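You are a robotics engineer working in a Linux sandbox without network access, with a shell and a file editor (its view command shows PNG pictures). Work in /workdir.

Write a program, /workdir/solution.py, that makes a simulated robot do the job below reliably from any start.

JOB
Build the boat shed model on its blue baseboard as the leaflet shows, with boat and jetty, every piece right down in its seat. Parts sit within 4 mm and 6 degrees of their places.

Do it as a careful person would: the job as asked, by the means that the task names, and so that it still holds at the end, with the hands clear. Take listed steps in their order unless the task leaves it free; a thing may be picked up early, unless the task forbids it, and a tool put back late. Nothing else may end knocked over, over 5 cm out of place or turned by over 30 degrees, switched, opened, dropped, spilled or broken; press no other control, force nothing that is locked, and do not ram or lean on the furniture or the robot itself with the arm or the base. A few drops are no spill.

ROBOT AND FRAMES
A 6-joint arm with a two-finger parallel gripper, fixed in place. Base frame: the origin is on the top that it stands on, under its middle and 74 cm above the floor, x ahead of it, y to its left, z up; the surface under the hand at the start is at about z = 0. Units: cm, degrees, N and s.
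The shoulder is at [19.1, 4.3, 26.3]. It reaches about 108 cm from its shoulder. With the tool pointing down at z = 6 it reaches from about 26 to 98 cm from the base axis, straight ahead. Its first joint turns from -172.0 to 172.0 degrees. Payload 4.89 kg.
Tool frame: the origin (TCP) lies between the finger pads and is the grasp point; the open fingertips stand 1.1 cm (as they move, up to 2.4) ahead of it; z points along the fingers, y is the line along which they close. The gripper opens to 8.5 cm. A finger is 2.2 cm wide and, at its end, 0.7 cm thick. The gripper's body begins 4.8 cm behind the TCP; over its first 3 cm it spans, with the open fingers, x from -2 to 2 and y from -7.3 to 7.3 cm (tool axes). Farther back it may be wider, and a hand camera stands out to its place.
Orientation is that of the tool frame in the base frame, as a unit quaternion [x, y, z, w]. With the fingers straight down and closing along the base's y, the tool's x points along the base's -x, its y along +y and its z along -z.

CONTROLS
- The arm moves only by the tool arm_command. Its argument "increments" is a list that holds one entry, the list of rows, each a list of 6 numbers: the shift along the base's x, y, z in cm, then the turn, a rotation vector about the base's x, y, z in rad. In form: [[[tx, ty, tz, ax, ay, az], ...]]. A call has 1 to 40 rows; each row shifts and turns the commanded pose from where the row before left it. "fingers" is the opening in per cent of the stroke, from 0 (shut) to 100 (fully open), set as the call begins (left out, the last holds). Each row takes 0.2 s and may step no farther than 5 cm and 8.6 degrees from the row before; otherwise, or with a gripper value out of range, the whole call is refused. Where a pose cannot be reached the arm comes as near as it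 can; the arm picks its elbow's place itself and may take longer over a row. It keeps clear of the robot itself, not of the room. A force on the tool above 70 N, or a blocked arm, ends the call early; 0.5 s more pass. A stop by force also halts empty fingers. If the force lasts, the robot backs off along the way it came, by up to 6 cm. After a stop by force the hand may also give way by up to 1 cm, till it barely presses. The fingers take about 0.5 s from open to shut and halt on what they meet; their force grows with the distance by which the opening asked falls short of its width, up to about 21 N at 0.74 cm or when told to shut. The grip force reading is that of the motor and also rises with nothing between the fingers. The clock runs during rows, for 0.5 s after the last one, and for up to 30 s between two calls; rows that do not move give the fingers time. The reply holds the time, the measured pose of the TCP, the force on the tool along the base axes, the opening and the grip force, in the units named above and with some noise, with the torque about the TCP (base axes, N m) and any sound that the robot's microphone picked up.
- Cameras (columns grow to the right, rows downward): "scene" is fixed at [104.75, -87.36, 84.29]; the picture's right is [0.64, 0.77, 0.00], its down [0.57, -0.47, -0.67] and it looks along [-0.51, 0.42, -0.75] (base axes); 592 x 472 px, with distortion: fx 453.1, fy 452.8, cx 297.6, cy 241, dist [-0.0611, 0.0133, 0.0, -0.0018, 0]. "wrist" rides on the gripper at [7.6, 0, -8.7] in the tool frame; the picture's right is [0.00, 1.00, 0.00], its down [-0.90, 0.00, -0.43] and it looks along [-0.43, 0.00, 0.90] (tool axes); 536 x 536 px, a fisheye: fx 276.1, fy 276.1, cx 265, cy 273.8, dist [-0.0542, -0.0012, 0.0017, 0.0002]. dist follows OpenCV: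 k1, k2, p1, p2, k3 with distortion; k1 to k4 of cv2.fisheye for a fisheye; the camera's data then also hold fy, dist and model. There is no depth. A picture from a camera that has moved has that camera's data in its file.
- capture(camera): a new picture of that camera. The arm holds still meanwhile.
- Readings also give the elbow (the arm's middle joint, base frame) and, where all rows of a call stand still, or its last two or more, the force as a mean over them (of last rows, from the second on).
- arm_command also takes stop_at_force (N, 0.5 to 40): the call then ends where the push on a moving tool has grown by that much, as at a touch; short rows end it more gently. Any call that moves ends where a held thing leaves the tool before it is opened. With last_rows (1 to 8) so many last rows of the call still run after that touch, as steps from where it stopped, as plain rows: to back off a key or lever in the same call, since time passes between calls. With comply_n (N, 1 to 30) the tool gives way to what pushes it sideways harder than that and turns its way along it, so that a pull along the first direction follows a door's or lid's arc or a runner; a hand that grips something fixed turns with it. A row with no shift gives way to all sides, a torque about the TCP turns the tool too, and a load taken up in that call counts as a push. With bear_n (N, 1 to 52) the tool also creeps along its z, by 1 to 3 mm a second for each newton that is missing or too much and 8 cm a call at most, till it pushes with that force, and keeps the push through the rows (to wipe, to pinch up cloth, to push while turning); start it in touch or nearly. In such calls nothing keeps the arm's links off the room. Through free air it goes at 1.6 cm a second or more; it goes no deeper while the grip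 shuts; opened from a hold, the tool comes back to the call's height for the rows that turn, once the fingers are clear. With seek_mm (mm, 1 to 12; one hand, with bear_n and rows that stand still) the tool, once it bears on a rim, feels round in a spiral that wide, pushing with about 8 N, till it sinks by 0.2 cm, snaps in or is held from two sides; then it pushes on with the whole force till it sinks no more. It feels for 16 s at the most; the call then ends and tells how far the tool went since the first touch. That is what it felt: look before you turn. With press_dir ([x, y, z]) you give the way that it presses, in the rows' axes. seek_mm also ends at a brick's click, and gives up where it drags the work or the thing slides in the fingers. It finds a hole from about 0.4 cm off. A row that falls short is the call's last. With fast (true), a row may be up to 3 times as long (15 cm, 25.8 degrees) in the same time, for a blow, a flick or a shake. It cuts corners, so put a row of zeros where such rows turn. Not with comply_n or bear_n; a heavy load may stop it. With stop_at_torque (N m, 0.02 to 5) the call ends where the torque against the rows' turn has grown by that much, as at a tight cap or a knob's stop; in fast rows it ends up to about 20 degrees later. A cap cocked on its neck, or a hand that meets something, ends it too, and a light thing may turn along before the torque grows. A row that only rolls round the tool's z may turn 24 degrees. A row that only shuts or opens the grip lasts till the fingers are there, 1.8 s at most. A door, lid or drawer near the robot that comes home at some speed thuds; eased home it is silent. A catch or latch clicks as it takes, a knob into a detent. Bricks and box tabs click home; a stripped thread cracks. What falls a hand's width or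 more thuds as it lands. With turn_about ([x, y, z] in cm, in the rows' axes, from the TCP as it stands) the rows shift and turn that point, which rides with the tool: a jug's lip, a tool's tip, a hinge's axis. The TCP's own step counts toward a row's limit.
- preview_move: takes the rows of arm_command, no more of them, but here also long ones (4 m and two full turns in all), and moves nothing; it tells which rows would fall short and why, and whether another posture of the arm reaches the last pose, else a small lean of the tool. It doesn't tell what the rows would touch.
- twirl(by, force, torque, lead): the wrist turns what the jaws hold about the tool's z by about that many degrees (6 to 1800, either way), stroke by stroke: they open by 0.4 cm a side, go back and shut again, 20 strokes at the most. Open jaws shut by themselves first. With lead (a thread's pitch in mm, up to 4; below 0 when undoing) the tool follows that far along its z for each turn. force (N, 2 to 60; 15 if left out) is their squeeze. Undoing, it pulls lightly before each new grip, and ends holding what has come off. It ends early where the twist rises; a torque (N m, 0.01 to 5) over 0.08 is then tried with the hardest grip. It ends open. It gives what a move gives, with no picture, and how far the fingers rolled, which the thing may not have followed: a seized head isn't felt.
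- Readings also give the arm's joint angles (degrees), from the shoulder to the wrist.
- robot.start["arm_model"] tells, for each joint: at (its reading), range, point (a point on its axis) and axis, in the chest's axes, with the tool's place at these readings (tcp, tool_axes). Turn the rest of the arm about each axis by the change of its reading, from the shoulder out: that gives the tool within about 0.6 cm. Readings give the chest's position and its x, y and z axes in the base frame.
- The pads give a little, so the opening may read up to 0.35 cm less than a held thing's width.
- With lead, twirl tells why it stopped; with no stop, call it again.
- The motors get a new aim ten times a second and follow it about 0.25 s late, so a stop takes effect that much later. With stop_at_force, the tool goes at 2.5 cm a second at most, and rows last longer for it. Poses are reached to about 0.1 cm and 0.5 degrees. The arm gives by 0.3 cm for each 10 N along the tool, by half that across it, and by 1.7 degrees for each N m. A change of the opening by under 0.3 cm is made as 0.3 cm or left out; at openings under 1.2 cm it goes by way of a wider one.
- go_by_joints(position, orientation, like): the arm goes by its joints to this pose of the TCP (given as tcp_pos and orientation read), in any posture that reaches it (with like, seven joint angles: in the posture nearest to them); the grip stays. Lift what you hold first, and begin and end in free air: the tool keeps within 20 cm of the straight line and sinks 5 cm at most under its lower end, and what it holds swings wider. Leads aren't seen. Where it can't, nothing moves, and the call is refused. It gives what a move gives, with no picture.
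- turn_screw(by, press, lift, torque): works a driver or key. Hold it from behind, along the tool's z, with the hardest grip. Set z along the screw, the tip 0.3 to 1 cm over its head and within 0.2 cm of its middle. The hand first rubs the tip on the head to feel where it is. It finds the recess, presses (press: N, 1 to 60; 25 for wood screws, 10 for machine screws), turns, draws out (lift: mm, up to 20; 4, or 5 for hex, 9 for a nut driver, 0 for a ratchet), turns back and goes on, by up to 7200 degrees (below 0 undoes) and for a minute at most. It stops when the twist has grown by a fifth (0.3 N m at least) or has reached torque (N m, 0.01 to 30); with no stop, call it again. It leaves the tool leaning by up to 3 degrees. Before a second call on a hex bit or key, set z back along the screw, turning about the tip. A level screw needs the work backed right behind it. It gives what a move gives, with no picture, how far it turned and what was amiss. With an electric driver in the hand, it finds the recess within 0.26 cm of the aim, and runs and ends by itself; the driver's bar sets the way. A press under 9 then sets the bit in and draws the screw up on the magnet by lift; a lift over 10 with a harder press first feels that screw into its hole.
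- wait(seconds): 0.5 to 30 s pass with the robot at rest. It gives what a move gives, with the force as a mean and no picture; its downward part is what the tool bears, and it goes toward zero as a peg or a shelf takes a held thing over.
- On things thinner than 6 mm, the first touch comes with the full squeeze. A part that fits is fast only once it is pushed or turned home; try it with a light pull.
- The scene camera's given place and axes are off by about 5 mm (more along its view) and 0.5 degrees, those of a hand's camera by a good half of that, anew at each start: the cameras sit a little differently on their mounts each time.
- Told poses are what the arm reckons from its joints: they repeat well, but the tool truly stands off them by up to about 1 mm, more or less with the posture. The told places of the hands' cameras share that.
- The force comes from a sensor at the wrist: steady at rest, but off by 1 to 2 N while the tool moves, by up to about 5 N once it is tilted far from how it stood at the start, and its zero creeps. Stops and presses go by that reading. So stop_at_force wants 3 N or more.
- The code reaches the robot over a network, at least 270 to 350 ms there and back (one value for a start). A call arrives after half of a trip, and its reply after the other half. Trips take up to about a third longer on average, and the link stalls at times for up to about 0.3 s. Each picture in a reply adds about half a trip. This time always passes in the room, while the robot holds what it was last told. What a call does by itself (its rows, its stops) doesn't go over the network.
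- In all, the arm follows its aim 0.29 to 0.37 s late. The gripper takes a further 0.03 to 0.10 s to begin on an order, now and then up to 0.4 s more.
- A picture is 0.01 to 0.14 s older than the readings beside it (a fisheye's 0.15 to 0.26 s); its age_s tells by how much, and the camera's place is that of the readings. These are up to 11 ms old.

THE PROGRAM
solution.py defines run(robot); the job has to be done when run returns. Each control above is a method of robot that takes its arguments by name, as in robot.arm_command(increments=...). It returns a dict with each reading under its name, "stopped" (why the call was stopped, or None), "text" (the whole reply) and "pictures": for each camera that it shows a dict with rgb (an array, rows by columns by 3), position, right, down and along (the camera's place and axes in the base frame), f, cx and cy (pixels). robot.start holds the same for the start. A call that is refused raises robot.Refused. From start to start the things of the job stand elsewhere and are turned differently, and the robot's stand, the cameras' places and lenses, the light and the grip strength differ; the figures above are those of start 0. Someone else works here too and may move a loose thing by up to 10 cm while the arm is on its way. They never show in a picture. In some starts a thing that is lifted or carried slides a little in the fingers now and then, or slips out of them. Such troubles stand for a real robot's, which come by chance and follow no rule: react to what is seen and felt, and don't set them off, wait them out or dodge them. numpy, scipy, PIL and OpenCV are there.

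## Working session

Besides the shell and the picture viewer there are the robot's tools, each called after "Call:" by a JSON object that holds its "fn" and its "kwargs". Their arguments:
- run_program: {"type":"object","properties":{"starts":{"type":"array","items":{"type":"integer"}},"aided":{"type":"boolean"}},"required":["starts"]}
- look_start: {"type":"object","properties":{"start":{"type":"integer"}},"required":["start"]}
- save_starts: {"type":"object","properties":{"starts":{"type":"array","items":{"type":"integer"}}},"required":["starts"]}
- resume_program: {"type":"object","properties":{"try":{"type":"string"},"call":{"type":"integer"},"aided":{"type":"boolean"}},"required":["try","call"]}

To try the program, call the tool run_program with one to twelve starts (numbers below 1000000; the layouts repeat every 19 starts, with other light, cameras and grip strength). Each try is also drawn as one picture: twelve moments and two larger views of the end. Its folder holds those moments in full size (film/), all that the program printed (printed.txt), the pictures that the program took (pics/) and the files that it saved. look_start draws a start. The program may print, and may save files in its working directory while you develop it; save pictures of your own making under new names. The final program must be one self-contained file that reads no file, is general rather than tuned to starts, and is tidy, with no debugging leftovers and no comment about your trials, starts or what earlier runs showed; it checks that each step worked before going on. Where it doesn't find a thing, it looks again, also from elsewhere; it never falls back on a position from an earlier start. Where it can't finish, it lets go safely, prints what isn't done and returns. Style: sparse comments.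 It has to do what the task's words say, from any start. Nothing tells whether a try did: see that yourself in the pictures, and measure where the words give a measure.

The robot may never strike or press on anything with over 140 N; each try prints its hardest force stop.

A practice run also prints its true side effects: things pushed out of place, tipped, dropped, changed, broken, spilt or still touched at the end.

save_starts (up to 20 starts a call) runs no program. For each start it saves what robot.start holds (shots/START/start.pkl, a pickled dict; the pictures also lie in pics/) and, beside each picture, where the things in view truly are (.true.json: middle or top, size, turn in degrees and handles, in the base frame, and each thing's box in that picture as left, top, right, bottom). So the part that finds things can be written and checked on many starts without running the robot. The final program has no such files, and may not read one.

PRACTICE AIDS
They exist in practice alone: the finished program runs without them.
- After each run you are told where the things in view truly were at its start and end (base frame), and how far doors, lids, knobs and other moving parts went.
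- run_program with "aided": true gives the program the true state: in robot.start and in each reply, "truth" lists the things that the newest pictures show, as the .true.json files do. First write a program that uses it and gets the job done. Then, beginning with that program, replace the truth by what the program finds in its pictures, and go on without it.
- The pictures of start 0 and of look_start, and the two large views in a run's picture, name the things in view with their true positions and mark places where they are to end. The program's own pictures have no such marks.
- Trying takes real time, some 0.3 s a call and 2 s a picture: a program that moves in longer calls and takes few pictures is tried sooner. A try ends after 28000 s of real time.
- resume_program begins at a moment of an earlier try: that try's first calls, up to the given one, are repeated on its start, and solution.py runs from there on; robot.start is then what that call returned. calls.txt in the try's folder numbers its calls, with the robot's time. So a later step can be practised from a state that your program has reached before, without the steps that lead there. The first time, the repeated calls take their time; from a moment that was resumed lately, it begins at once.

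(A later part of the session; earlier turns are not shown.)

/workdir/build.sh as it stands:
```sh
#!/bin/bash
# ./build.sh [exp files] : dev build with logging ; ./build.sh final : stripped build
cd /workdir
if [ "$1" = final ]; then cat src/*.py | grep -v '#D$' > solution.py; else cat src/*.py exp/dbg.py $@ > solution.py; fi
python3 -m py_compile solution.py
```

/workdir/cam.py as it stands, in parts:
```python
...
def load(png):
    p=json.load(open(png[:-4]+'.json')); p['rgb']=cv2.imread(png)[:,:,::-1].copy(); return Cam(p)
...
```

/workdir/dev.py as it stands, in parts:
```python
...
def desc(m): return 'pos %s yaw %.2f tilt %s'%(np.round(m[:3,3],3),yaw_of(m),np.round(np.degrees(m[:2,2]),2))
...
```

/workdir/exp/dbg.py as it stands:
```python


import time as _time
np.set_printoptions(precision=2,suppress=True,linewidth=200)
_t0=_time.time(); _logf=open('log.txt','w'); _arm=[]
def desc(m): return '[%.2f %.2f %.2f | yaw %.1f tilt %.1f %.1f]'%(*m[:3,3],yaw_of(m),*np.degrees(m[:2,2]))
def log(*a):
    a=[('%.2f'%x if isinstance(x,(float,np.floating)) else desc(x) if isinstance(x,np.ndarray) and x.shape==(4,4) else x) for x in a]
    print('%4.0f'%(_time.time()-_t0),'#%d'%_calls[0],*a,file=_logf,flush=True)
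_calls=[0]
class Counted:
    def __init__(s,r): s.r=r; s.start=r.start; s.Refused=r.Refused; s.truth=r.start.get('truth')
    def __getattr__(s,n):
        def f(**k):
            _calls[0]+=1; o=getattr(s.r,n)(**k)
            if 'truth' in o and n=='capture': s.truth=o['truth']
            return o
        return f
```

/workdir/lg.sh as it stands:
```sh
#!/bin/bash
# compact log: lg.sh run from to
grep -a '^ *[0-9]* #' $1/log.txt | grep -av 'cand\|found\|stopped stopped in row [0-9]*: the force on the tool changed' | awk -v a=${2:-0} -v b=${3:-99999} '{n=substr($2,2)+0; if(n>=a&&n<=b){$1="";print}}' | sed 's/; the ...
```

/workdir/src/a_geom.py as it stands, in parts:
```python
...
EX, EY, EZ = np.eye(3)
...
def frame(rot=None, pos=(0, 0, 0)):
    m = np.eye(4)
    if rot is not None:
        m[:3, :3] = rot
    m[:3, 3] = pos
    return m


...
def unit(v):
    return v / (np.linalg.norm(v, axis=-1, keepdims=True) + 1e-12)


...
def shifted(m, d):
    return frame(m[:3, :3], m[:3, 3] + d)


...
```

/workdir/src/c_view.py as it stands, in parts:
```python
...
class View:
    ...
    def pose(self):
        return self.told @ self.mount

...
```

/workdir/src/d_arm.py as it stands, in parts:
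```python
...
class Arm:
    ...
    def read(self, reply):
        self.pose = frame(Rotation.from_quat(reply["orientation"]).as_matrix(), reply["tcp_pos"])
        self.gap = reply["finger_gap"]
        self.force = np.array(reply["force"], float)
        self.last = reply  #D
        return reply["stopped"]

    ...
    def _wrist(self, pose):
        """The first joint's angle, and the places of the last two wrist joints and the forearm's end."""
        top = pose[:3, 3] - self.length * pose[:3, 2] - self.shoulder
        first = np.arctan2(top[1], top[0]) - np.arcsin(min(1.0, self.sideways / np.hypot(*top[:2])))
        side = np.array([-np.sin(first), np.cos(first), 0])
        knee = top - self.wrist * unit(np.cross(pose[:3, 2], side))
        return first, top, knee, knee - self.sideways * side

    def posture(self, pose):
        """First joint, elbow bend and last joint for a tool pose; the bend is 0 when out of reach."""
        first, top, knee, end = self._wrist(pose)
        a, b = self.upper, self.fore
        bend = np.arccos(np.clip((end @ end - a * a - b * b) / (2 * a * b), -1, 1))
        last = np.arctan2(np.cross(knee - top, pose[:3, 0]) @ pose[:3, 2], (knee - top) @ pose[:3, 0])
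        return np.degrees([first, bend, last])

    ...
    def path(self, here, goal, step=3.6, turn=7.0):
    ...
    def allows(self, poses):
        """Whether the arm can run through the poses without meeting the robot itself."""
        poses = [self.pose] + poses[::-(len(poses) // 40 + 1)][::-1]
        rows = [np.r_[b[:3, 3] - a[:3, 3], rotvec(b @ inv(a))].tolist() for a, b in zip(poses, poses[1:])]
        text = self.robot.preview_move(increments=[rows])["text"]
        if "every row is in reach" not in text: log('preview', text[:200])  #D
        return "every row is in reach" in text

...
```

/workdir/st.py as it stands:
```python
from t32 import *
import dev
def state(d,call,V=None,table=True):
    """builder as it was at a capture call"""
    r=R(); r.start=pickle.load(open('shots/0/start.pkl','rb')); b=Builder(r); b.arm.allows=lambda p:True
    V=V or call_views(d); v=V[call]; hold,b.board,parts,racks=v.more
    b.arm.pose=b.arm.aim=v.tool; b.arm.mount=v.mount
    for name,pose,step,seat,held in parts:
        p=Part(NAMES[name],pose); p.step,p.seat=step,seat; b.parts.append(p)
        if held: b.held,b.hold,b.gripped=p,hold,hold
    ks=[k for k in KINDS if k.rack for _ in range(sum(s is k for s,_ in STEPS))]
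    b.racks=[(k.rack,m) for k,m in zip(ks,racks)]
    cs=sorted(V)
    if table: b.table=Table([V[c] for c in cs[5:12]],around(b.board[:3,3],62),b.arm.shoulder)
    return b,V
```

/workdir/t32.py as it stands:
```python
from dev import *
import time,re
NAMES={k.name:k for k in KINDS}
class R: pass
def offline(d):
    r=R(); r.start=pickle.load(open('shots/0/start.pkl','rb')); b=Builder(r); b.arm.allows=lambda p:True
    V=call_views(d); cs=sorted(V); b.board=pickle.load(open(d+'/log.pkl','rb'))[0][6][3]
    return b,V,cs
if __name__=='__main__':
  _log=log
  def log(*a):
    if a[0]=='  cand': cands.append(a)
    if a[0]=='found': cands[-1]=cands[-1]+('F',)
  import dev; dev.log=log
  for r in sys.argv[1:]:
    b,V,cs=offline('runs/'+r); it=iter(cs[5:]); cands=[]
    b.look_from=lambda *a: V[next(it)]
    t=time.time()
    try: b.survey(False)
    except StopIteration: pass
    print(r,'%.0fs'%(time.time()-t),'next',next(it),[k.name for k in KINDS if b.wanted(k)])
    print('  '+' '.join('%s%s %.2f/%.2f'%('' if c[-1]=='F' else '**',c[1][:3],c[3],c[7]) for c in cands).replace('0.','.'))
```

```bash
cd /workdir && ./lg.sh runs/017_start51 55 200 170 | grep -v 'left\|board\|hold\|truth\|stroke' | head -50;  grep -a "found boat" runs/017_start51/log.txt; ./lg.sh runs/017_start48 165 240 150 | grep  'left\|plan\|insert\|NOT' | head -40; ./lg.sh runs/017_start48 528 556 150; grep -a "purlin" runs/017_start48/log.txt | grep -a "found\|cand" | cut -c1-150 | tail
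```

```text
 #60 sits jetty [-0.02 -0.01 0.02 | yaw -0.2 tilt 0.1 -0.1] 0.81 184 0.04
 #63 refit boat [-0.06 -0.01 0.06 | yaw -0.0 tilt -0.0 0.0] 1.00 261 [1. 1. 1. 1. 1. 1.]
 #63 rake [72.64 -79.40 2.47 | yaw -22.1 tilt 28.8 -18.2] [66.72 -76.41 2.19 | yaw -23.9 tilt 8.4 -10.3] 14
 #67 aim reset 1.27 0.71
 #67 stopped fell short [ 0.6 -1.1 -3. ]
 #67 TROUBLE the boat was drawn nearer
 #68 aim reset 1.30 0.78
 #68 stopped fell short [ 0.9 -1.2 -3.5]
 #85 refit boat [-0.04 0.04 0.08 | yaw -0.1 tilt -0.0 0.0] 1.00 261 [1. 1. 1. 1. 1. 1.]
 #85 rake [66.10 -83.85 2.45 | yaw 97.8 tilt 10.3 -30.8] [61.64 -81.68 2.24 | yaw 96.6 tilt 7.7 -14.9] 10
 #88 aim reset 1.10 0.77
 #88 stopped fell short [ 0.5 0.1 -1.9]
 #88 TROUBLE the boat was drawn nearer
 #89 aim reset 1.07 0.67
 #89 stopped fell short [ 0.8 -0.1 -1.3]
 #105 refit boat [-0.04 0.04 0.11 | yaw 0.0 tilt -0.0 0.0] 1.00 261 [1. 1. 1. 1. 1. 1.]
 #105 rake [65.97 -82.45 2.47 | yaw -97.2 tilt 1.7 -34.0] [60.14 -79.68 2.12 | yaw -98.9 tilt 4.7 -8.8] 13
 #108 aim reset 1.61 1.18
 #108 stopped fell short [ 0.7 0.4 -0.2]
 #108 TROUBLE the boat was drawn nearer
 #109 aim reset 1.59 0.99
 #109 stopped fell short [ 0.4 -0.1 -0.7]
 #125 refit boat [-0.03 0.03 0.12 | yaw 0.1 tilt -0.0 0.0] 1.00 261 [1. 1. 1. 1. 1. 1.]
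 #125 rake [66.11 -83.84 2.45 | yaw 97.8 tilt 10.3 -30.8] [61.65 -81.68 2.24 | yaw 96.6 tilt 7.7 -14.9] 10
 #128 aim reset 1.30 1.09
 #128 stopped fell short [ 0.1 0.2 -1.8]
 #128 TROUBLE the boat was drawn nearer
 #129 aim reset 1.36 0.77
 #129 stopped fell short [ 1.2 -0.4 -1.8]
 #145 refit boat [-0.02 0.03 0.11 | yaw -0.0 tilt -0.0 0.0] 1.00 261 [1. 1. 1. 1. 1. 1.]
 #145 rake [72.65 -79.37 2.47 | yaw -22.1 tilt 28.8 -18.2] [66.73 -76.39 2.19 | yaw -23.9 tilt 8.4 -10.3] 14
 #149 aim reset 1.46 1.08
 #149 stopped fell short [ 0.5 -1.2 -3.1]
 #149 TROUBLE the boat was drawn nearer
 #150 aim reset 1.43 0.95
 #150 stopped fell short [ 0. -1. -3.2]
 #167 refit boat [-0.04 0.00 0.08 | yaw 0.0 tilt -0.0 0.0] 1.00 261 [1. 1. 1. 1. 1. 1.]
 #167 rake [73.30 -77.99 2.43 | yaw -21.4 tilt 25.9 -16.6] [67.90 -76.23 2.22 | yaw -23.2 tilt 10.3 -10.9] 12
 #173 TROUBLE the boat was drawn nearer
 #188 plan boat ((-0.9, 0, 1.7), 180, 30, 0, 0) 6.00 False
 #192 refit boat [0.00 0.04 0.09 | yaw 0.1 tilt -0.0 -0.0] 0.98 261 [0.98 0.98 0.98 0.98 1. 0.97]
 #195 gripped 3.81 [ 0.2 0.1 -0.3] [-0.00 0.11 -0.03 | yaw 0.1 tilt -0.1 -0.1]
 #196 places [(np.float64(1.1), 0), (np.float64(1.2), 0), (np.float64(1.0), 0), (np.float64(1.2), 0), (np.float64(1.2), 0), (np.float64(1.3), 0), (np.float64(1.0), 0), (n
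 #199 measured [ 0.12 0.09 -0. -0.2 -1.43 -0.22] 0.97 204
 127 #38 found boat [67.50 -83.04 0.08 | yaw 55.0 tilt -0.0 0.0] 0.93
 261 #81 found boat [67.54 -83.04 0.04 | yaw 55.1 tilt -0.6 0.2] 0.94
 336 #101 found boat [67.52 -83.03 0.01 | yaw 55.0 tilt -0.1 0.1] 0.95
 405 #121 found boat [67.53 -83.04 -0.01 | yaw 55.0 tilt -0.1 0.1] 0.95
 474 #141 found boat [67.53 -83.07 -0.01 | yaw 55.0 tilt -0.5 0.4] 0.94
 554 #163 found boat [67.53 -83.04 0.03 | yaw 55.0 tilt -0.5 0.2] 0.95
 629 #187 found boat [63.63 -82.81 0.01 | yaw 92.3 tilt -0.1 0.1] 0.93
 #169 insert 4 0.00
 #178 left [ 0.02 -0.05 1.45 0.01 -0.04 1.45] [-0.5 -0.2 0.5]
 #179 left [ 0.02 -0.01 0.03 0.02 0. 0.03] [-1.1 0.1 1. ]
 #180 left [ 0.01 -0.03 0.04 0.01 -0.01 0.04] [-1.1 0.1 1. ]
 #184 plan post ((0, 0, 8.5), 0, 0, 0.0, 0.0) 3.60 True
 #191 insert 5 0.80
 #198 left [-0.01 0.02 2.28 -0.01 0.01 2.28] [-0.5 -0.6 -0.2]
 #199 left [-0.06 0.04 2.06 -0.06 0.03 2.06] [-0.9 0. 0.7]
 #200 left [-0.28 0.06 2.22 -0.28 0.05 2.17] [-0.9 0. 0.7]
 #200 NOT IN
 #205 left [ 0.03 -0.01 2.26 0.03 -0.02 2.26] [ 0.6 -1.1 -0.6]
 #206 left [-0. 0. 2.23 -0. -0. 2.23] [-0.1 -0.9 -0.3]
 #207 left [-0.15 0.03 2.11 -0.15 0.02 2.1 ] [-0.1 -0.9 -0.3]
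 #207 NOT IN
 #212 left [0.19 0.03 2.28 0.19 0.03 2.28] [ 0.8 -0.1 0.1]
 #213 left [0.18 0.03 2.1 0.18 0.02 2.1 ] [ 0.7 -0.7 0.2]
 #214 left [0.16 0.03 2.02 0.16 0.03 2.02] [ 0.7 -0.7 0.2]
 #214 NOT IN
 #218 left [-0.13 0.04 2.26 -0.13 0.04 2.26] [-0.1 -0.5 1. ]
 #219 left [-0.14 -0.02 0.8 -0.14 -0.03 0.8 ] [-0.5 1.3 0.2]
 #220 left [-0.13 0.01 0.72 -0.13 0.01 0.72] [-0.5 1.3 0.2]
 #224 plan post ((0, 0, 7.2), 180, 0, 0.0, 0.0) 3.60 True
 #231 insert 6 0.00
 #238 left [0.01 0.03 2.27 0.01 0.03 2.27] [ 0.8 -0.9 0.2]
 #239 left [0.11 0.02 1.84 0.11 0.02 1.83] [-0.2 0.4 -1. ]
 #240 left [0.11 0.03 1.87 0.11 0.03 1.86] [-0.2 0.4 -1. ]
 #240 NOT IN
 #529 board [-0.02 0.03 0.00 | yaw -0.0 tilt -0.0 0.0] 0.96 185 [1. 0.95 0.99]
 #529 sits purlin [-0.03 -0.01 0.05 | yaw 0.0 tilt 0.3 -0.0] 0.89 193 0.11
 #530 plan purlin ((2.6, 0, 0.35), 0, 0, 0.0, 0.0) 3.40 True
 #533 refit purlin [-0.07 -0.01 0.00 | yaw -0.1 tilt 0.0 -0.0] 0.94 211 [1. 0.93 1. 0.93 1. 0.87]
 #536 refit purlin [-0.00 1.59 -0.00 | yaw 1.0 tilt 0.0 -0.0] 0.14 319 [0. 0.2 0.35 0.22 0.32 0.13]
 #536 TROUBLE the purlin is not where it was
 #550 preview would fall short: row 4 (row 4: the arm would meet the robot's body; short by 3.0 cm and 0.0 degrees; no clear posture reaches the last 
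 #551 preview would fall short: row 5 (row 5: the arm would meet the robot's body; short by 3.6 cm and 0.0 degrees; no clear posture reaches the last 
 #552 preview would fall short: row 5 (row 5: the arm would meet the robot's body; short by 2.9 cm and 0.0 degrees; no clear posture reaches the last 
 #553 plan purlin ((-2.6, 0, 0.35), 180, -12, 0.0, 0.0) 3.40 True
 #556 refit purlin [-0.01 -0.03 -0.04 | yaw 0.1 tilt 0.1 -0.0] 0.82 217 [0.52 0.87 1. 0.88 0.97 0.78]
 187 #60 found purlin [21.07 -19.43 0.08 | yaw 137.0 tilt -0.0 0.1] 0.88
1092 #472   cand purlin [21.09 -19.36 0.08 | yaw 137.0 tilt -0.0 0.1] 0.99 202 [1.   0.98] 1.00 1.65
1097 #475   cand purlin [21.05 -19.36 0.07 | yaw 136.9 tilt -0.0 0.1] 1.00 187 [1.   0.99] 0.96 1.66
1182 #508   cand purlin [26.73 -15.53 0.10 | yaw 140.4 tilt 0.1 0.0] 0.99 212 [1.   0.98] 0.99 1.65
1185 #511   cand purlin [26.69 -15.54 0.09 | yaw 140.4 tilt 0.1 -0.0] 0.96 197 [1.   0.92] 0.99 1.60
1245 #533   cand purlin [33.48 -14.13 0.07 | yaw 136.9 tilt 0.1 -0.0] 0.94 211 [1.   0.93] 0.93 1.56
1274 #549   cand purlin [26.29 -11.93 0.15 | yaw 138.0 tilt 1.1 0.7] 0.92 1243 [0.89 0.93] 0.98 1.53
1274 #549 found purlin [26.29 -11.93 0.15 | yaw 138.0 tilt 1.1 0.7] 0.92
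1280 #556   cand purlin [26.32 -11.91 0.11 | yaw 138.1 tilt 1.0 0.8] 0.82 217 [0.52 0.87] 1.00 1.24
1284 #559   cand purlin [26.28 -11.87 0.08 | yaw 137.9 tilt 1.0 0.8] 0.99 215 [0.98 0.98] 0.94 1.65
```

```bash
cd /workdir && sed -n 62,72p runs/017_start51/calls.txt | cut -c1-600; sed -n 166,175p runs/017_start51/calls.txt | cut -c1-400; grep -a "#63 stroke" runs/017_start51/log.txt | cut -c1-120; grep -a "aim reset" runs/01[567]*/log.txt | cut -c1-100
```

```text
62 151.0 s arm_command
63 151.3 s capture
64 154.2 s preview_move
65 163.1 s arm_command
66 167.2 s arm_command
67 170.2 s arm_command
68 172.7 s arm_command
69 173.1 s preview_move
70 182.1 s arm_command
71 186.0 s arm_command
72 186.3 s capture
166 503.0 s arm_command
167 503.3 s capture
168 505.9 s preview_move
169 514.8 s arm_command
170 518.9 s arm_command
171 521.8 s arm_command
172 525.5 s arm_command
173 527.1 s arm_command
174 530.1 s arm_command
175 530.5 s preview_move
 203 #63 stroke 1.50 30 0 3.50 15 36.43 13.40 [-61.  12. 148.] -34.71
 205 #63 stroke 3 -30 0 2.75 12 32.50 15.21 [ -60.   13. -162.] -32.50
 205 #63 stroke 3 -30 180 2.75 12 32.50 15.21 [-60.  13.  18.] -32.50
 205 #63 stroke 3 30 0 3.25 13 32.50 15.21 [-60.  10. 147.] -33.00
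 206 #63 stroke 3 30 180 3.25 10 32.50 18.94 [-60.  10. -33.] -31.50
 206 #63 stroke 3 -45 0 2.50 13 32.50 11.65 [ -57.   11. -146.] -33.00
 206 #63 stroke 3 -45 180 2.25 12 30.54 11.65 [-58.  10.  34.] -32.89
 206 #63 stroke 3 45 0 3.25 13 34.46 13.40 [-63.  12. 131.] -32.61
 207 #63 stroke 4 -30 0 2.25 12 28.58 13.40 [ -60.   12. -161.] -32.28
 207 #63 stroke 4 -30 180 2.25 12 28.58 13.40 [-60.  12.  19.] -32.28
 207 #63 stroke 4 30 0 3.00 12 30.54 17.06 [-59.  11. 146.] -31.89
 207 #63 stroke 4 30 180 3.00 9 30.54 18.94 [-59.  11. -34.] -30.39
 207 #63 stroke 4 -45 0 2.00 12 28.58 11.65 [ -58.   13. -146.] -32.28
 207 #63 stroke 4 -45 180 2.00 12 28.58 11.65 [-58.  13.  34.] -32.28
 208 #63 stroke 4 45 0 3.00 12 30.54 13.40 [-62.  10. 130.] -31.89
 208 #63 stroke 4 60 180 2.75 12 38.40 11.65 [-65.  10. -67.] -30.32
runs/015_start22/log.txt: 904 #373 aim reset 6.00 59.09
runs/015_start28/log.txt:1124 #486 aim reset 5.79 5.16
runs/015_start35/log.txt: 613 #310 aim reset 8.14 78.65
runs/017_start46/log.txt: 653 #239 aim reset 7.31 2.93
runs/017_start49/log.txt: 316 #102 aim reset 9.92 28.67
runs/017_start50/log.txt:1062 #454 aim reset 8.86 11.23
runs/017_start51/log.txt: 218 #67 aim reset 1.27 0.71
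runs/017_start51/log.txt: 220 #68 aim reset 1.30 0.78
runs/017_start51/log.txt: 298 #88 aim reset 1.10 0.77
runs/017_start51/log.txt: 301 #89 aim reset 1.07 0.67
runs/017_start51/log.txt: 369 #108 aim reset 1.61 1.18
runs/017_start51/log.txt: 372 #109 aim reset 1.59 0.99
runs/017_start51/log.txt: 435 #128 aim reset 1.30 1.09
runs/017_start51/log.txt: 438 #129 aim reset 1.36 0.77
runs/017_start51/log.txt: 512 #149 aim reset 1.46 1.08
runs/017_start51/log.txt: 514 #150 aim reset 1.43 0.95
runs/017_start52/log.txt: 415 #162 aim reset 7.69 1.01
```

```bash
cd /workdir && cat > exp/e12.py <<'E'


def run(robot):
    a=Arm(robot); print(desc(a.pose),a.posture(a.pose),robot.start['joint angles'] if 'joint angles' in robot.start else list(robot.start))
    goal=shifted(a.pose,-EZ*3); p0=a.pose
    goal[:3,3]=(72.64,-79.40,2.47)
    print(a.posture(goal), a.allows(a.path(a.pose,goal,.4)))
    for p in a.path(a.pose,goal,.4):
        r=robot.arm_command(increments=[[np.r_[p[:3,3]-a.aim[:3,3],0,0,0].tolist(),[0]*6]],stop_at_force=6); a.aim=p; a.read(r)
        print(a.pose[:3,3]-p[:3,3],a.posture(p),r['joint angles'],a.force,r['stopped'])
    print(r['text'])
    r=robot.wait(seconds=2); a.read(r); print(a.pose[:3,3]-p[:3,3])
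E
./build.sh exp/e12.py; python3 -c "
import pickle; s=pickle.load(open('shots/0/start.pkl','rb')); print(list(s))"
```

```text
['stopped', 'text', 'time_s', 'tcp_pos', 'orientation', 'force', 'ft_torque', 'finger_gap', 'grasp_force', 'joint angles', 'elbow', 'chest position', 'chest axes', 'pictures', 'arm_model']
```

Call:
{"fn": "resume_program", "kwargs": {"try": "017_start51", "call": 66, "aided": true}}

```text
start 51: the program ran to its end; ended at 181 s after 10 calls; force stops 0; side effects: shed post is still touched; picture: runs/021_start51/film.png
truly, at the start (base frame, cm): boat shed baseboard middle [38.8, -50.7, 1.9], turned 132.0 degrees; model post middle [52.6, -75.0, 6.2], turned 135.0 degrees; model post middle [49.2, -71.7, 6.2], turned 135.0 degrees; model post middle [45.9, -68.4, 6.2], turned 135.0 degrees; model post middle [56.0, -71.6, 6.2], turned 135.0 degrees; model post middle [52.6, -68.3, 6.2], turned 135.0 degrees; model post middle [49.3, -65.0, 6.2], turned 135.0 degrees; model window wall middle [65.8, -55.1, 4.7], turned 135.0 degrees; model window wall middle [62.2, -58.7, 4.7], turned 135.0 degrees; model door wall middle [58.7, -62.2, 4.7], turned 135.0 degrees; model rowing boat middle [67.4, -83.2, 1.2], turned 55.0 degrees; model jetty middle [74.4, -69.0, 1.9], turned 124.0 degrees; model wall beam middle [51.0, -34.0, 0.6], turned 129.0 degrees; model wall beam middle [47.1, -37.7, 0.6], turned 135.0 degrees; model roof truss middle [19.5, -35.0, 3.8], turned 135.0 degrees; model roof truss middle [15.6, -31.1, 3.8], turned 135.0 degrees
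truly, at the end (base frame, cm): boat shed baseboard middle [38.8, -50.7, 1.9], turned 132.0 degrees; model post middle [46.0, -68.4, 6.2], turned 135.0 degrees; model post middle [49.3, -65.0, 6.2], turned 135.0 degrees; model window wall middle [65.8, -55.1, 4.7], turned 135.0 degrees; model window wall middle [62.2, -58.7, 4.7], turned 135.0 degrees; model door wall middle [58.7, -62.2, 4.7], turned 135.0 degrees; model rowing boat middle [67.4, -83.2, 1.2], turned 55.0 degrees; model jetty middle [40.3, -41.2, 2.9], turned 132.0 degrees; model wall beam middle [51.0, -34.0, 0.6], turned 129.0 degrees; model wall beam middle [47.1, -37.7, 0.6], turned 135.0 degrees; model roof truss middle [11.7, -27.2, 3.8], turned 135.0 degrees; model roof beam middle [33.8, -14.7, 1.0], turned -33.0 degrees; sanding block middle [50.2, -113.8, 1.5], turned 115.0 degrees
[72.64 -79.44 5.49 | yaw -22.2 tilt 28.7 -18.2] [-61.33  14.98 147.8 ] [-61.3, 87.5, 0.0, 15.2, 135.5, 73.3, 147.8]
[-61.32  11.63 147.81] True
[ 0.01  0.   -0.01] [-61.33  14.67 147.81] [-61.3, 88.0, 0.0, 14.8, 135.6, 73.3, 147.8] [ 0.7 -0.7 -3.3] None
[ 0.02 -0.01 -0.04] [-61.33  14.33 147.81] [-61.3, 88.5, 0.0, 14.3, 135.7, 73.3, 147.8] [ 0.8 -1.2 -2.8] None
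[ 0.02 -0.01 -0.04] [-61.33  13.97 147.81] [-61.3, 88.9, 0.0, 14.1, 135.8, 73.3, 147.8] [ 0.7 -0.9 -3.4] None
[ 0.01  0.01 -0.  ] [-61.32  13.58 147.81] [-61.3, 89.2, 0.0, 13.9, 135.9, 73.3, 147.8] [ 1.1 -1.  -3. ] None
[ 0.02 -0.02 -0.03] [-61.32  13.15 147.81] [-61.3, 89.7, 0.0, 13.3, 135.9, 73.3, 147.8] [ 0.7 -1.3 -2.8] None
[ 0.05 -0.08  0.32] [-61.32  12.69 147.81] [-61.3, 90.2, 0.0, 12.6, 135.9, 73.3, 147.8] [ 0.2 -0.8 -2.7] None
[ 0.14 -0.14  0.79] [-61.32  12.18 147.81] [-61.3, 90.4, 0.0, 12.1, 135.9, 73.3, 147.8] [ 0.7 -1.1 -3.2] None
[ 0.14 -0.25  1.27] [-61.32  11.63 147.81] [-61.3, 90.6, 0.0, 11.8, 136.0, 73.3, 147.8] [ 0.7 -0.9 -3.3] None
time_s: 178.3
tcp_pos: [72.78, -79.65, 3.74]
orientation: [0.927, -0.197, 0.297, 0.113]
force: [0.7, -0.9, -3.3]
ft_torque: [-0.05, -0.07, -0.01]
finger_gap: 8.51
grasp_force: 0.2
joint angles: [-61.3, 90.6, 0.0, 11.8, 136.0, 73.3, 147.8]
elbow: [27.01, -36.9, 25.8]
joints allow a turn about the tool's z of: [20.0, -320.0]
the forearm leant on something, up to 37 N
chest position: [-0.02, 0.03, 26.3]
chest axes: [[1.0, 0.0, 0.0006], [0.0, 1.0, -0.0009], [-0.0006, 0.0009, 1.0]]
hardest press of base, trunk or arm so far: 37 N
[ 0.15 -0.25  1.27]
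```

```bash
cd /workdir && cat > t43.py <<'E'
from st import *
b,V=state('runs/017_start51',63,None,False); a=b.arm
print(pickle.load(open('shots/0/start.pkl','rb'))['arm_model'])
p=frame(Rotation.from_quat([0.927, -0.197, 0.297, 0.113]).as_matrix(),[72.78, -79.65, 3.74])
_,top,knee,end=a._wrist(p); print(top+a.shoulder,knee+a.shoulder,end+a.shoulder,a.upper,a.fore)
el=np.array([27.01,-36.9,25.8]); E=end+a.shoulder; K=knee+a.shoulder
for q in [(52.6,-75),(49.2,-71.7),(45.9,-68.4),(56,-71.6),(52.6,-68.3),(49.3,-65)]:
    q=np.r_[q,11.9]
    d=lambda A,B:np.linalg.norm(np.linspace(A,B,100)-q,axis=1)
    print(q,d(el,E).min().round(2),d(el,E).argmin(),d(E,K).min().round(2),d(K,top+a.shoulder).min().round(2), ((q-E)@unit(K-E)).round(2),(q-E)@unit(E-el))
E
python3 t43.py; grep -l "leant" runs/*/printed.txt runs/*/log.txt; ls runs/021_start51 runs/021_start51/film
```

```text
{'at': [-71.94, 3.57, 0.0, 100.47, 104.12, 90.06, -71.94], 'range': [[-170.0, 170.0], [-95.0, 112.0], [0.0, 0.0], [2.0, 164.0], [-66.0, 273.0], [-170.0, 170.0], [-175.0, 175.0]], 'point': [[6.0, 0.0, 0.0], [19.12, 4.28, 0.0], [19.12, 4.28, 0.0], [7.49, -2.3, 42.42], [19.27, -38.45, 32.91], [31.35, -34.52, 32.91], [34.44, -44.04, 22.92]], 'axis': [[0.0, 0.0, 1.0], [0.9508, 0.3099, 0.0], [0.0, 0.0, 0.0], [0.9508, 0.3099, 0.0], [-0.9508, -0.3099, 0.0], [-0.3099, 0.9508, -0.0013], [-0.0006, -0.0015, -1.0]], 'slides': [False, False, False, False, False, False, False], 'tcp': [34.43, -44.06, 8.72], 'tool_axes': [[-1.0, 0.0002, 0.0006], [0.0002, 1.0, -0.0015], [-0.0006, -0.0015, -1.0]]}
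[ 60.52 -71.74  23.05] [ 56.523 -64.435  17.52 ] [ 44.763 -70.869  17.52 ] 42.50282067942389 39.19223129580446
[ 52.6 -75.   11.9] 10.49 99 9.28 12.22 4.89 8.313450457580366
[ 49.2 -71.7  11.9] 7.21 99 6.31 11.75 3.49 3.9154077526185436
[ 45.9 -68.4  11.9] 6.23 98 5.85 12.66 2.18 -0.4373610089900714
[ 56.  -71.6  11.9] 12.59 99 8.25 8.92 9.51 6.907407760304903
[ 52.6 -68.3  11.9] 9.98 99 5.82 7.87 8.11 2.5093650553430806
[ 49.3 -65.   11.9] 9.12 94 6.36 9.17 6.8 -1.8434037062655346
runs/021_start51/printed.txt
runs/021_start51:
calls.txt
film
film.png
log.txt
printed.txt
solution.py

runs/021_start51/film:
00_0s.png
01_14s.png
02_25s.png
03_36s.png
04_52s.png
05_71s.png
06_95s.png
07_108s.png
08_123s.png
09_141s.png
10_163s.png
11_181s.png
```

View /workdir/runs/021_start51/film.png

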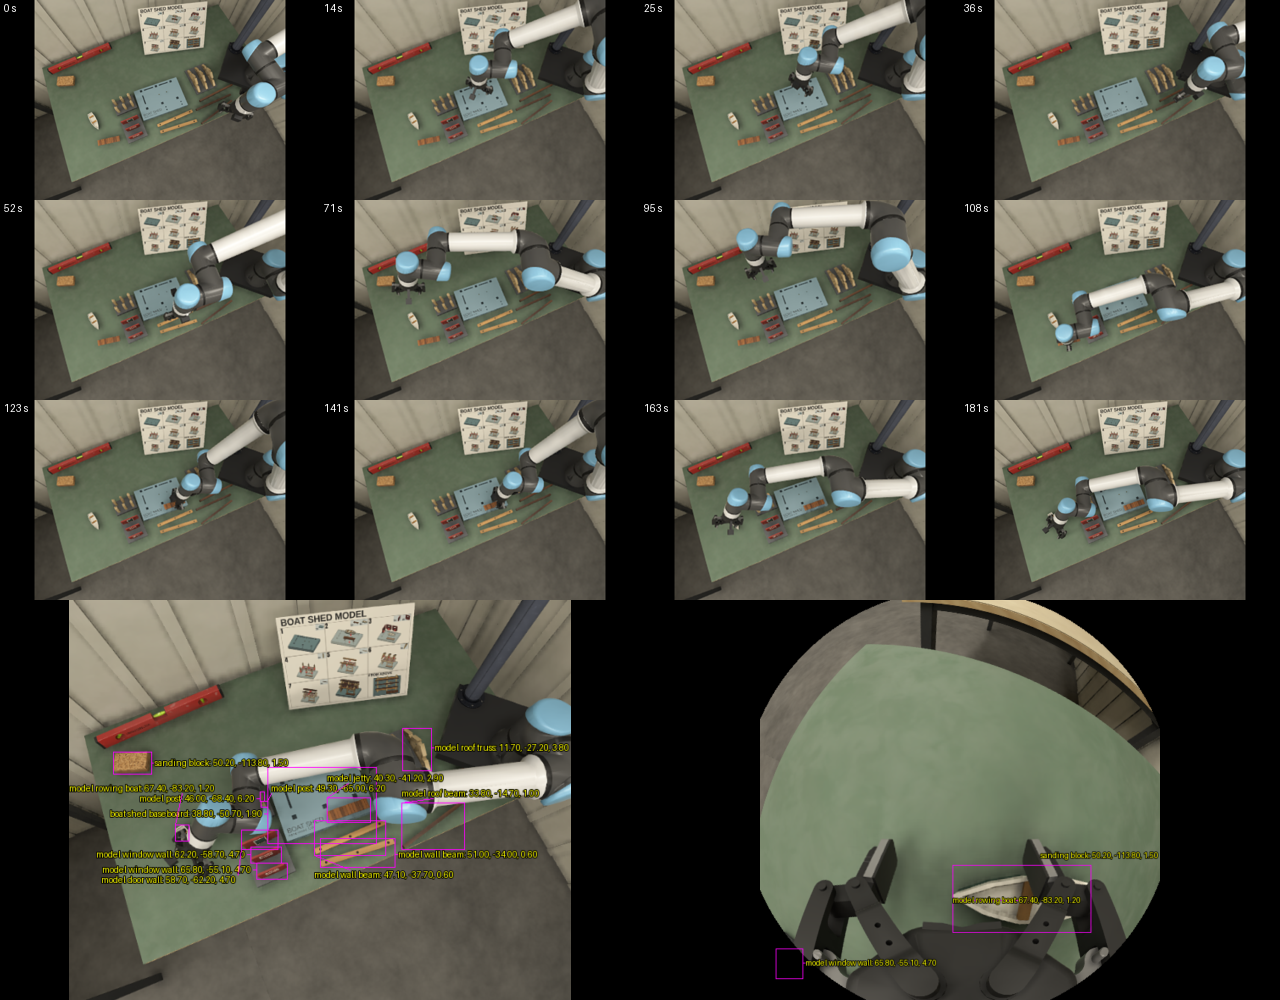

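```bash
cd /workdir && for f in t33 t34 t37 t38; do echo "## $f"; head -24 $f.py | cut -c1-220; done; ls shots; ls runs | tr '\n' ' '
```

```text
## t33
from t32 import *
import dev; dev.log=lambda *a:0
b,V,cs=offline('runs/015_start22'); it=iter(cs[5:]); b.look_from=lambda *a: V[next(it)]; b.survey(False)
views=[V[c] for c in cs[5:12]]; ims=[]
for p in (b.loose(post)[-1],b.loose(roof_purlin)[0],b.loose(roof_purlin)[2]):
    oth=b.surroundings(p); o=''
    for v in sorted(views,key=lambda v:np.linalg.norm(v.pose[:3,3]-p.middle))[:3]:
        e=Edges(v,p.kind.shape,p.pose,oth)
        if e.count>20:
            f=Fit([v],p.kind.shape,p.pose,(.01,)*6,oth); o+=' %.0fcm %.2f/%d'%(np.linalg.norm(v.pose[:3,3]-p.middle),f.score,f.count)
            im=overlay(v,[(p.kind.shape,p.pose)],480,10,oth); ims.append(im)
    print(o,p.middle)
mont(ims,'tmp/o.png',3)
## t34
from t32 import *
import dev; dev.log=lambda *a:0
for r in ('015_start20','015_start35'):
    b,V,cs=offline('runs/'+r); it=iter(cs[5:]); b.look_from=lambda *a: V[next(it)]; b.survey(False)
    views=[V[c] for c in cs[5:12]]
    print([p.middle[:2].round(1).tolist() for p in b.loose(post)],[p.middle[:2].round(1).tolist() for p in b.loose(roof_truss)])
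    print(np.array(spot(views,[(post.colour,post.inside+EZ*.4)],around(b.board[:3,3],62),14)))
    print(post.inside)
## t37
from st import *
ims=[]
for d,c in (('runs/017_start43',561),('runs/017_start47',472)):
    b,V=state(d,c); cs=[k for k in sorted(V) if k<=c][-4:]; views=[V[k] for k in cs]; b.bodies()
    p=[p for p in b.seated() if p.step==16][0]
    for q in b.seated():
        if q.kind is roof_truss:
            f=Fit(views,TRUSS,q.pose,(.3,.3,.3,2,2,2),b.surroundings(q)); print('truss',desc(inv(q.pose)@f.pose),f.score)
    f=Fit(views,PURLIN,p.pose,(.3,.3,.5,3,2,2),b.surroundings(p),(.3,.3,.6,3,2,2)); print(desc(inv(p.pose)@f.pose),f.score)
    views.sort(key=lambda v:-abs((inv(p.pose)@v.pose)[1,3]))
    print([(inv(p.pose)@v.pose)[:3,3] for v in views])
    ims+=[overlay(v,[(p.kind.shape,p.pose)],760,15,b.surroundings(p),dots=False) for v in views[:2]]
mont(ims,'tmp/o.png',2)
## t38
from st import *
d='runs/017_start42'; V=call_views(d); cs=sorted(V)
# views with the held purlin, and all trusses seated
ims=[]
for c in cs:
    hold,board,parts,_=V[c].more
    if 430<c<475: print(c,[n for n,p,s,se,h in parts if h],end='; ')
b,_=state(d,448,V) if 448 in V else (None,None)
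for c in [c for c in cs if 440<c<470]:
    b,_=state(d,c,V); b.bodies(); v=V[c]
    o=''
    for q in sorted(b.seated(),key=lambda p:p.step):
        if q.kind is roof_truss:
            f=Fit([v],TRUSS,q.pose,(.1,.1,.01,.5,.01,.6),b.surroundings(q)); e=inv(b.board)@f.pose@inv(q.seat)
            n=apply(inv(b.board)@f.pose,(4.6,0,3))-apply(q.seat,(4.6,0,3))
            o+=' %s %.2f/%d'%(n[:2].round(2),f.score,f.count)
    print(c,o)
v=V[[c for c in cs if 440<c<470][2]]
cv2.imwrite('tmp/o.png',cv2.resize(v.img[:,:,::-1],None,fx=2.2,fy=2.2,interpolation=cv2.INTER_CUBIC))
0
1
10
11
12
13
14
15
16
17
18
2
3
4
5
6
7
8
9
002_start10 003_start10 004_start10 005_start10 006_start12 006_start16 006_start5 006_start8 007_start8 008_start8 009_start8 010_start3 010_start8 011_start8 012_start8 013_start8 014_start13 014_start5 014_start8 015_start19 015_start20 015_start21 015_start22 015_start28 015_start29 015_start31 015_start35 016_start40 016_start41 017_start42 017_start43 017_start44 017_start45 017_start46 017_start47 017_start48 017_start49 017_start50 017_start51 017_start52 017_start53 018_start42 019_start42 020_start46 021_start51 
```

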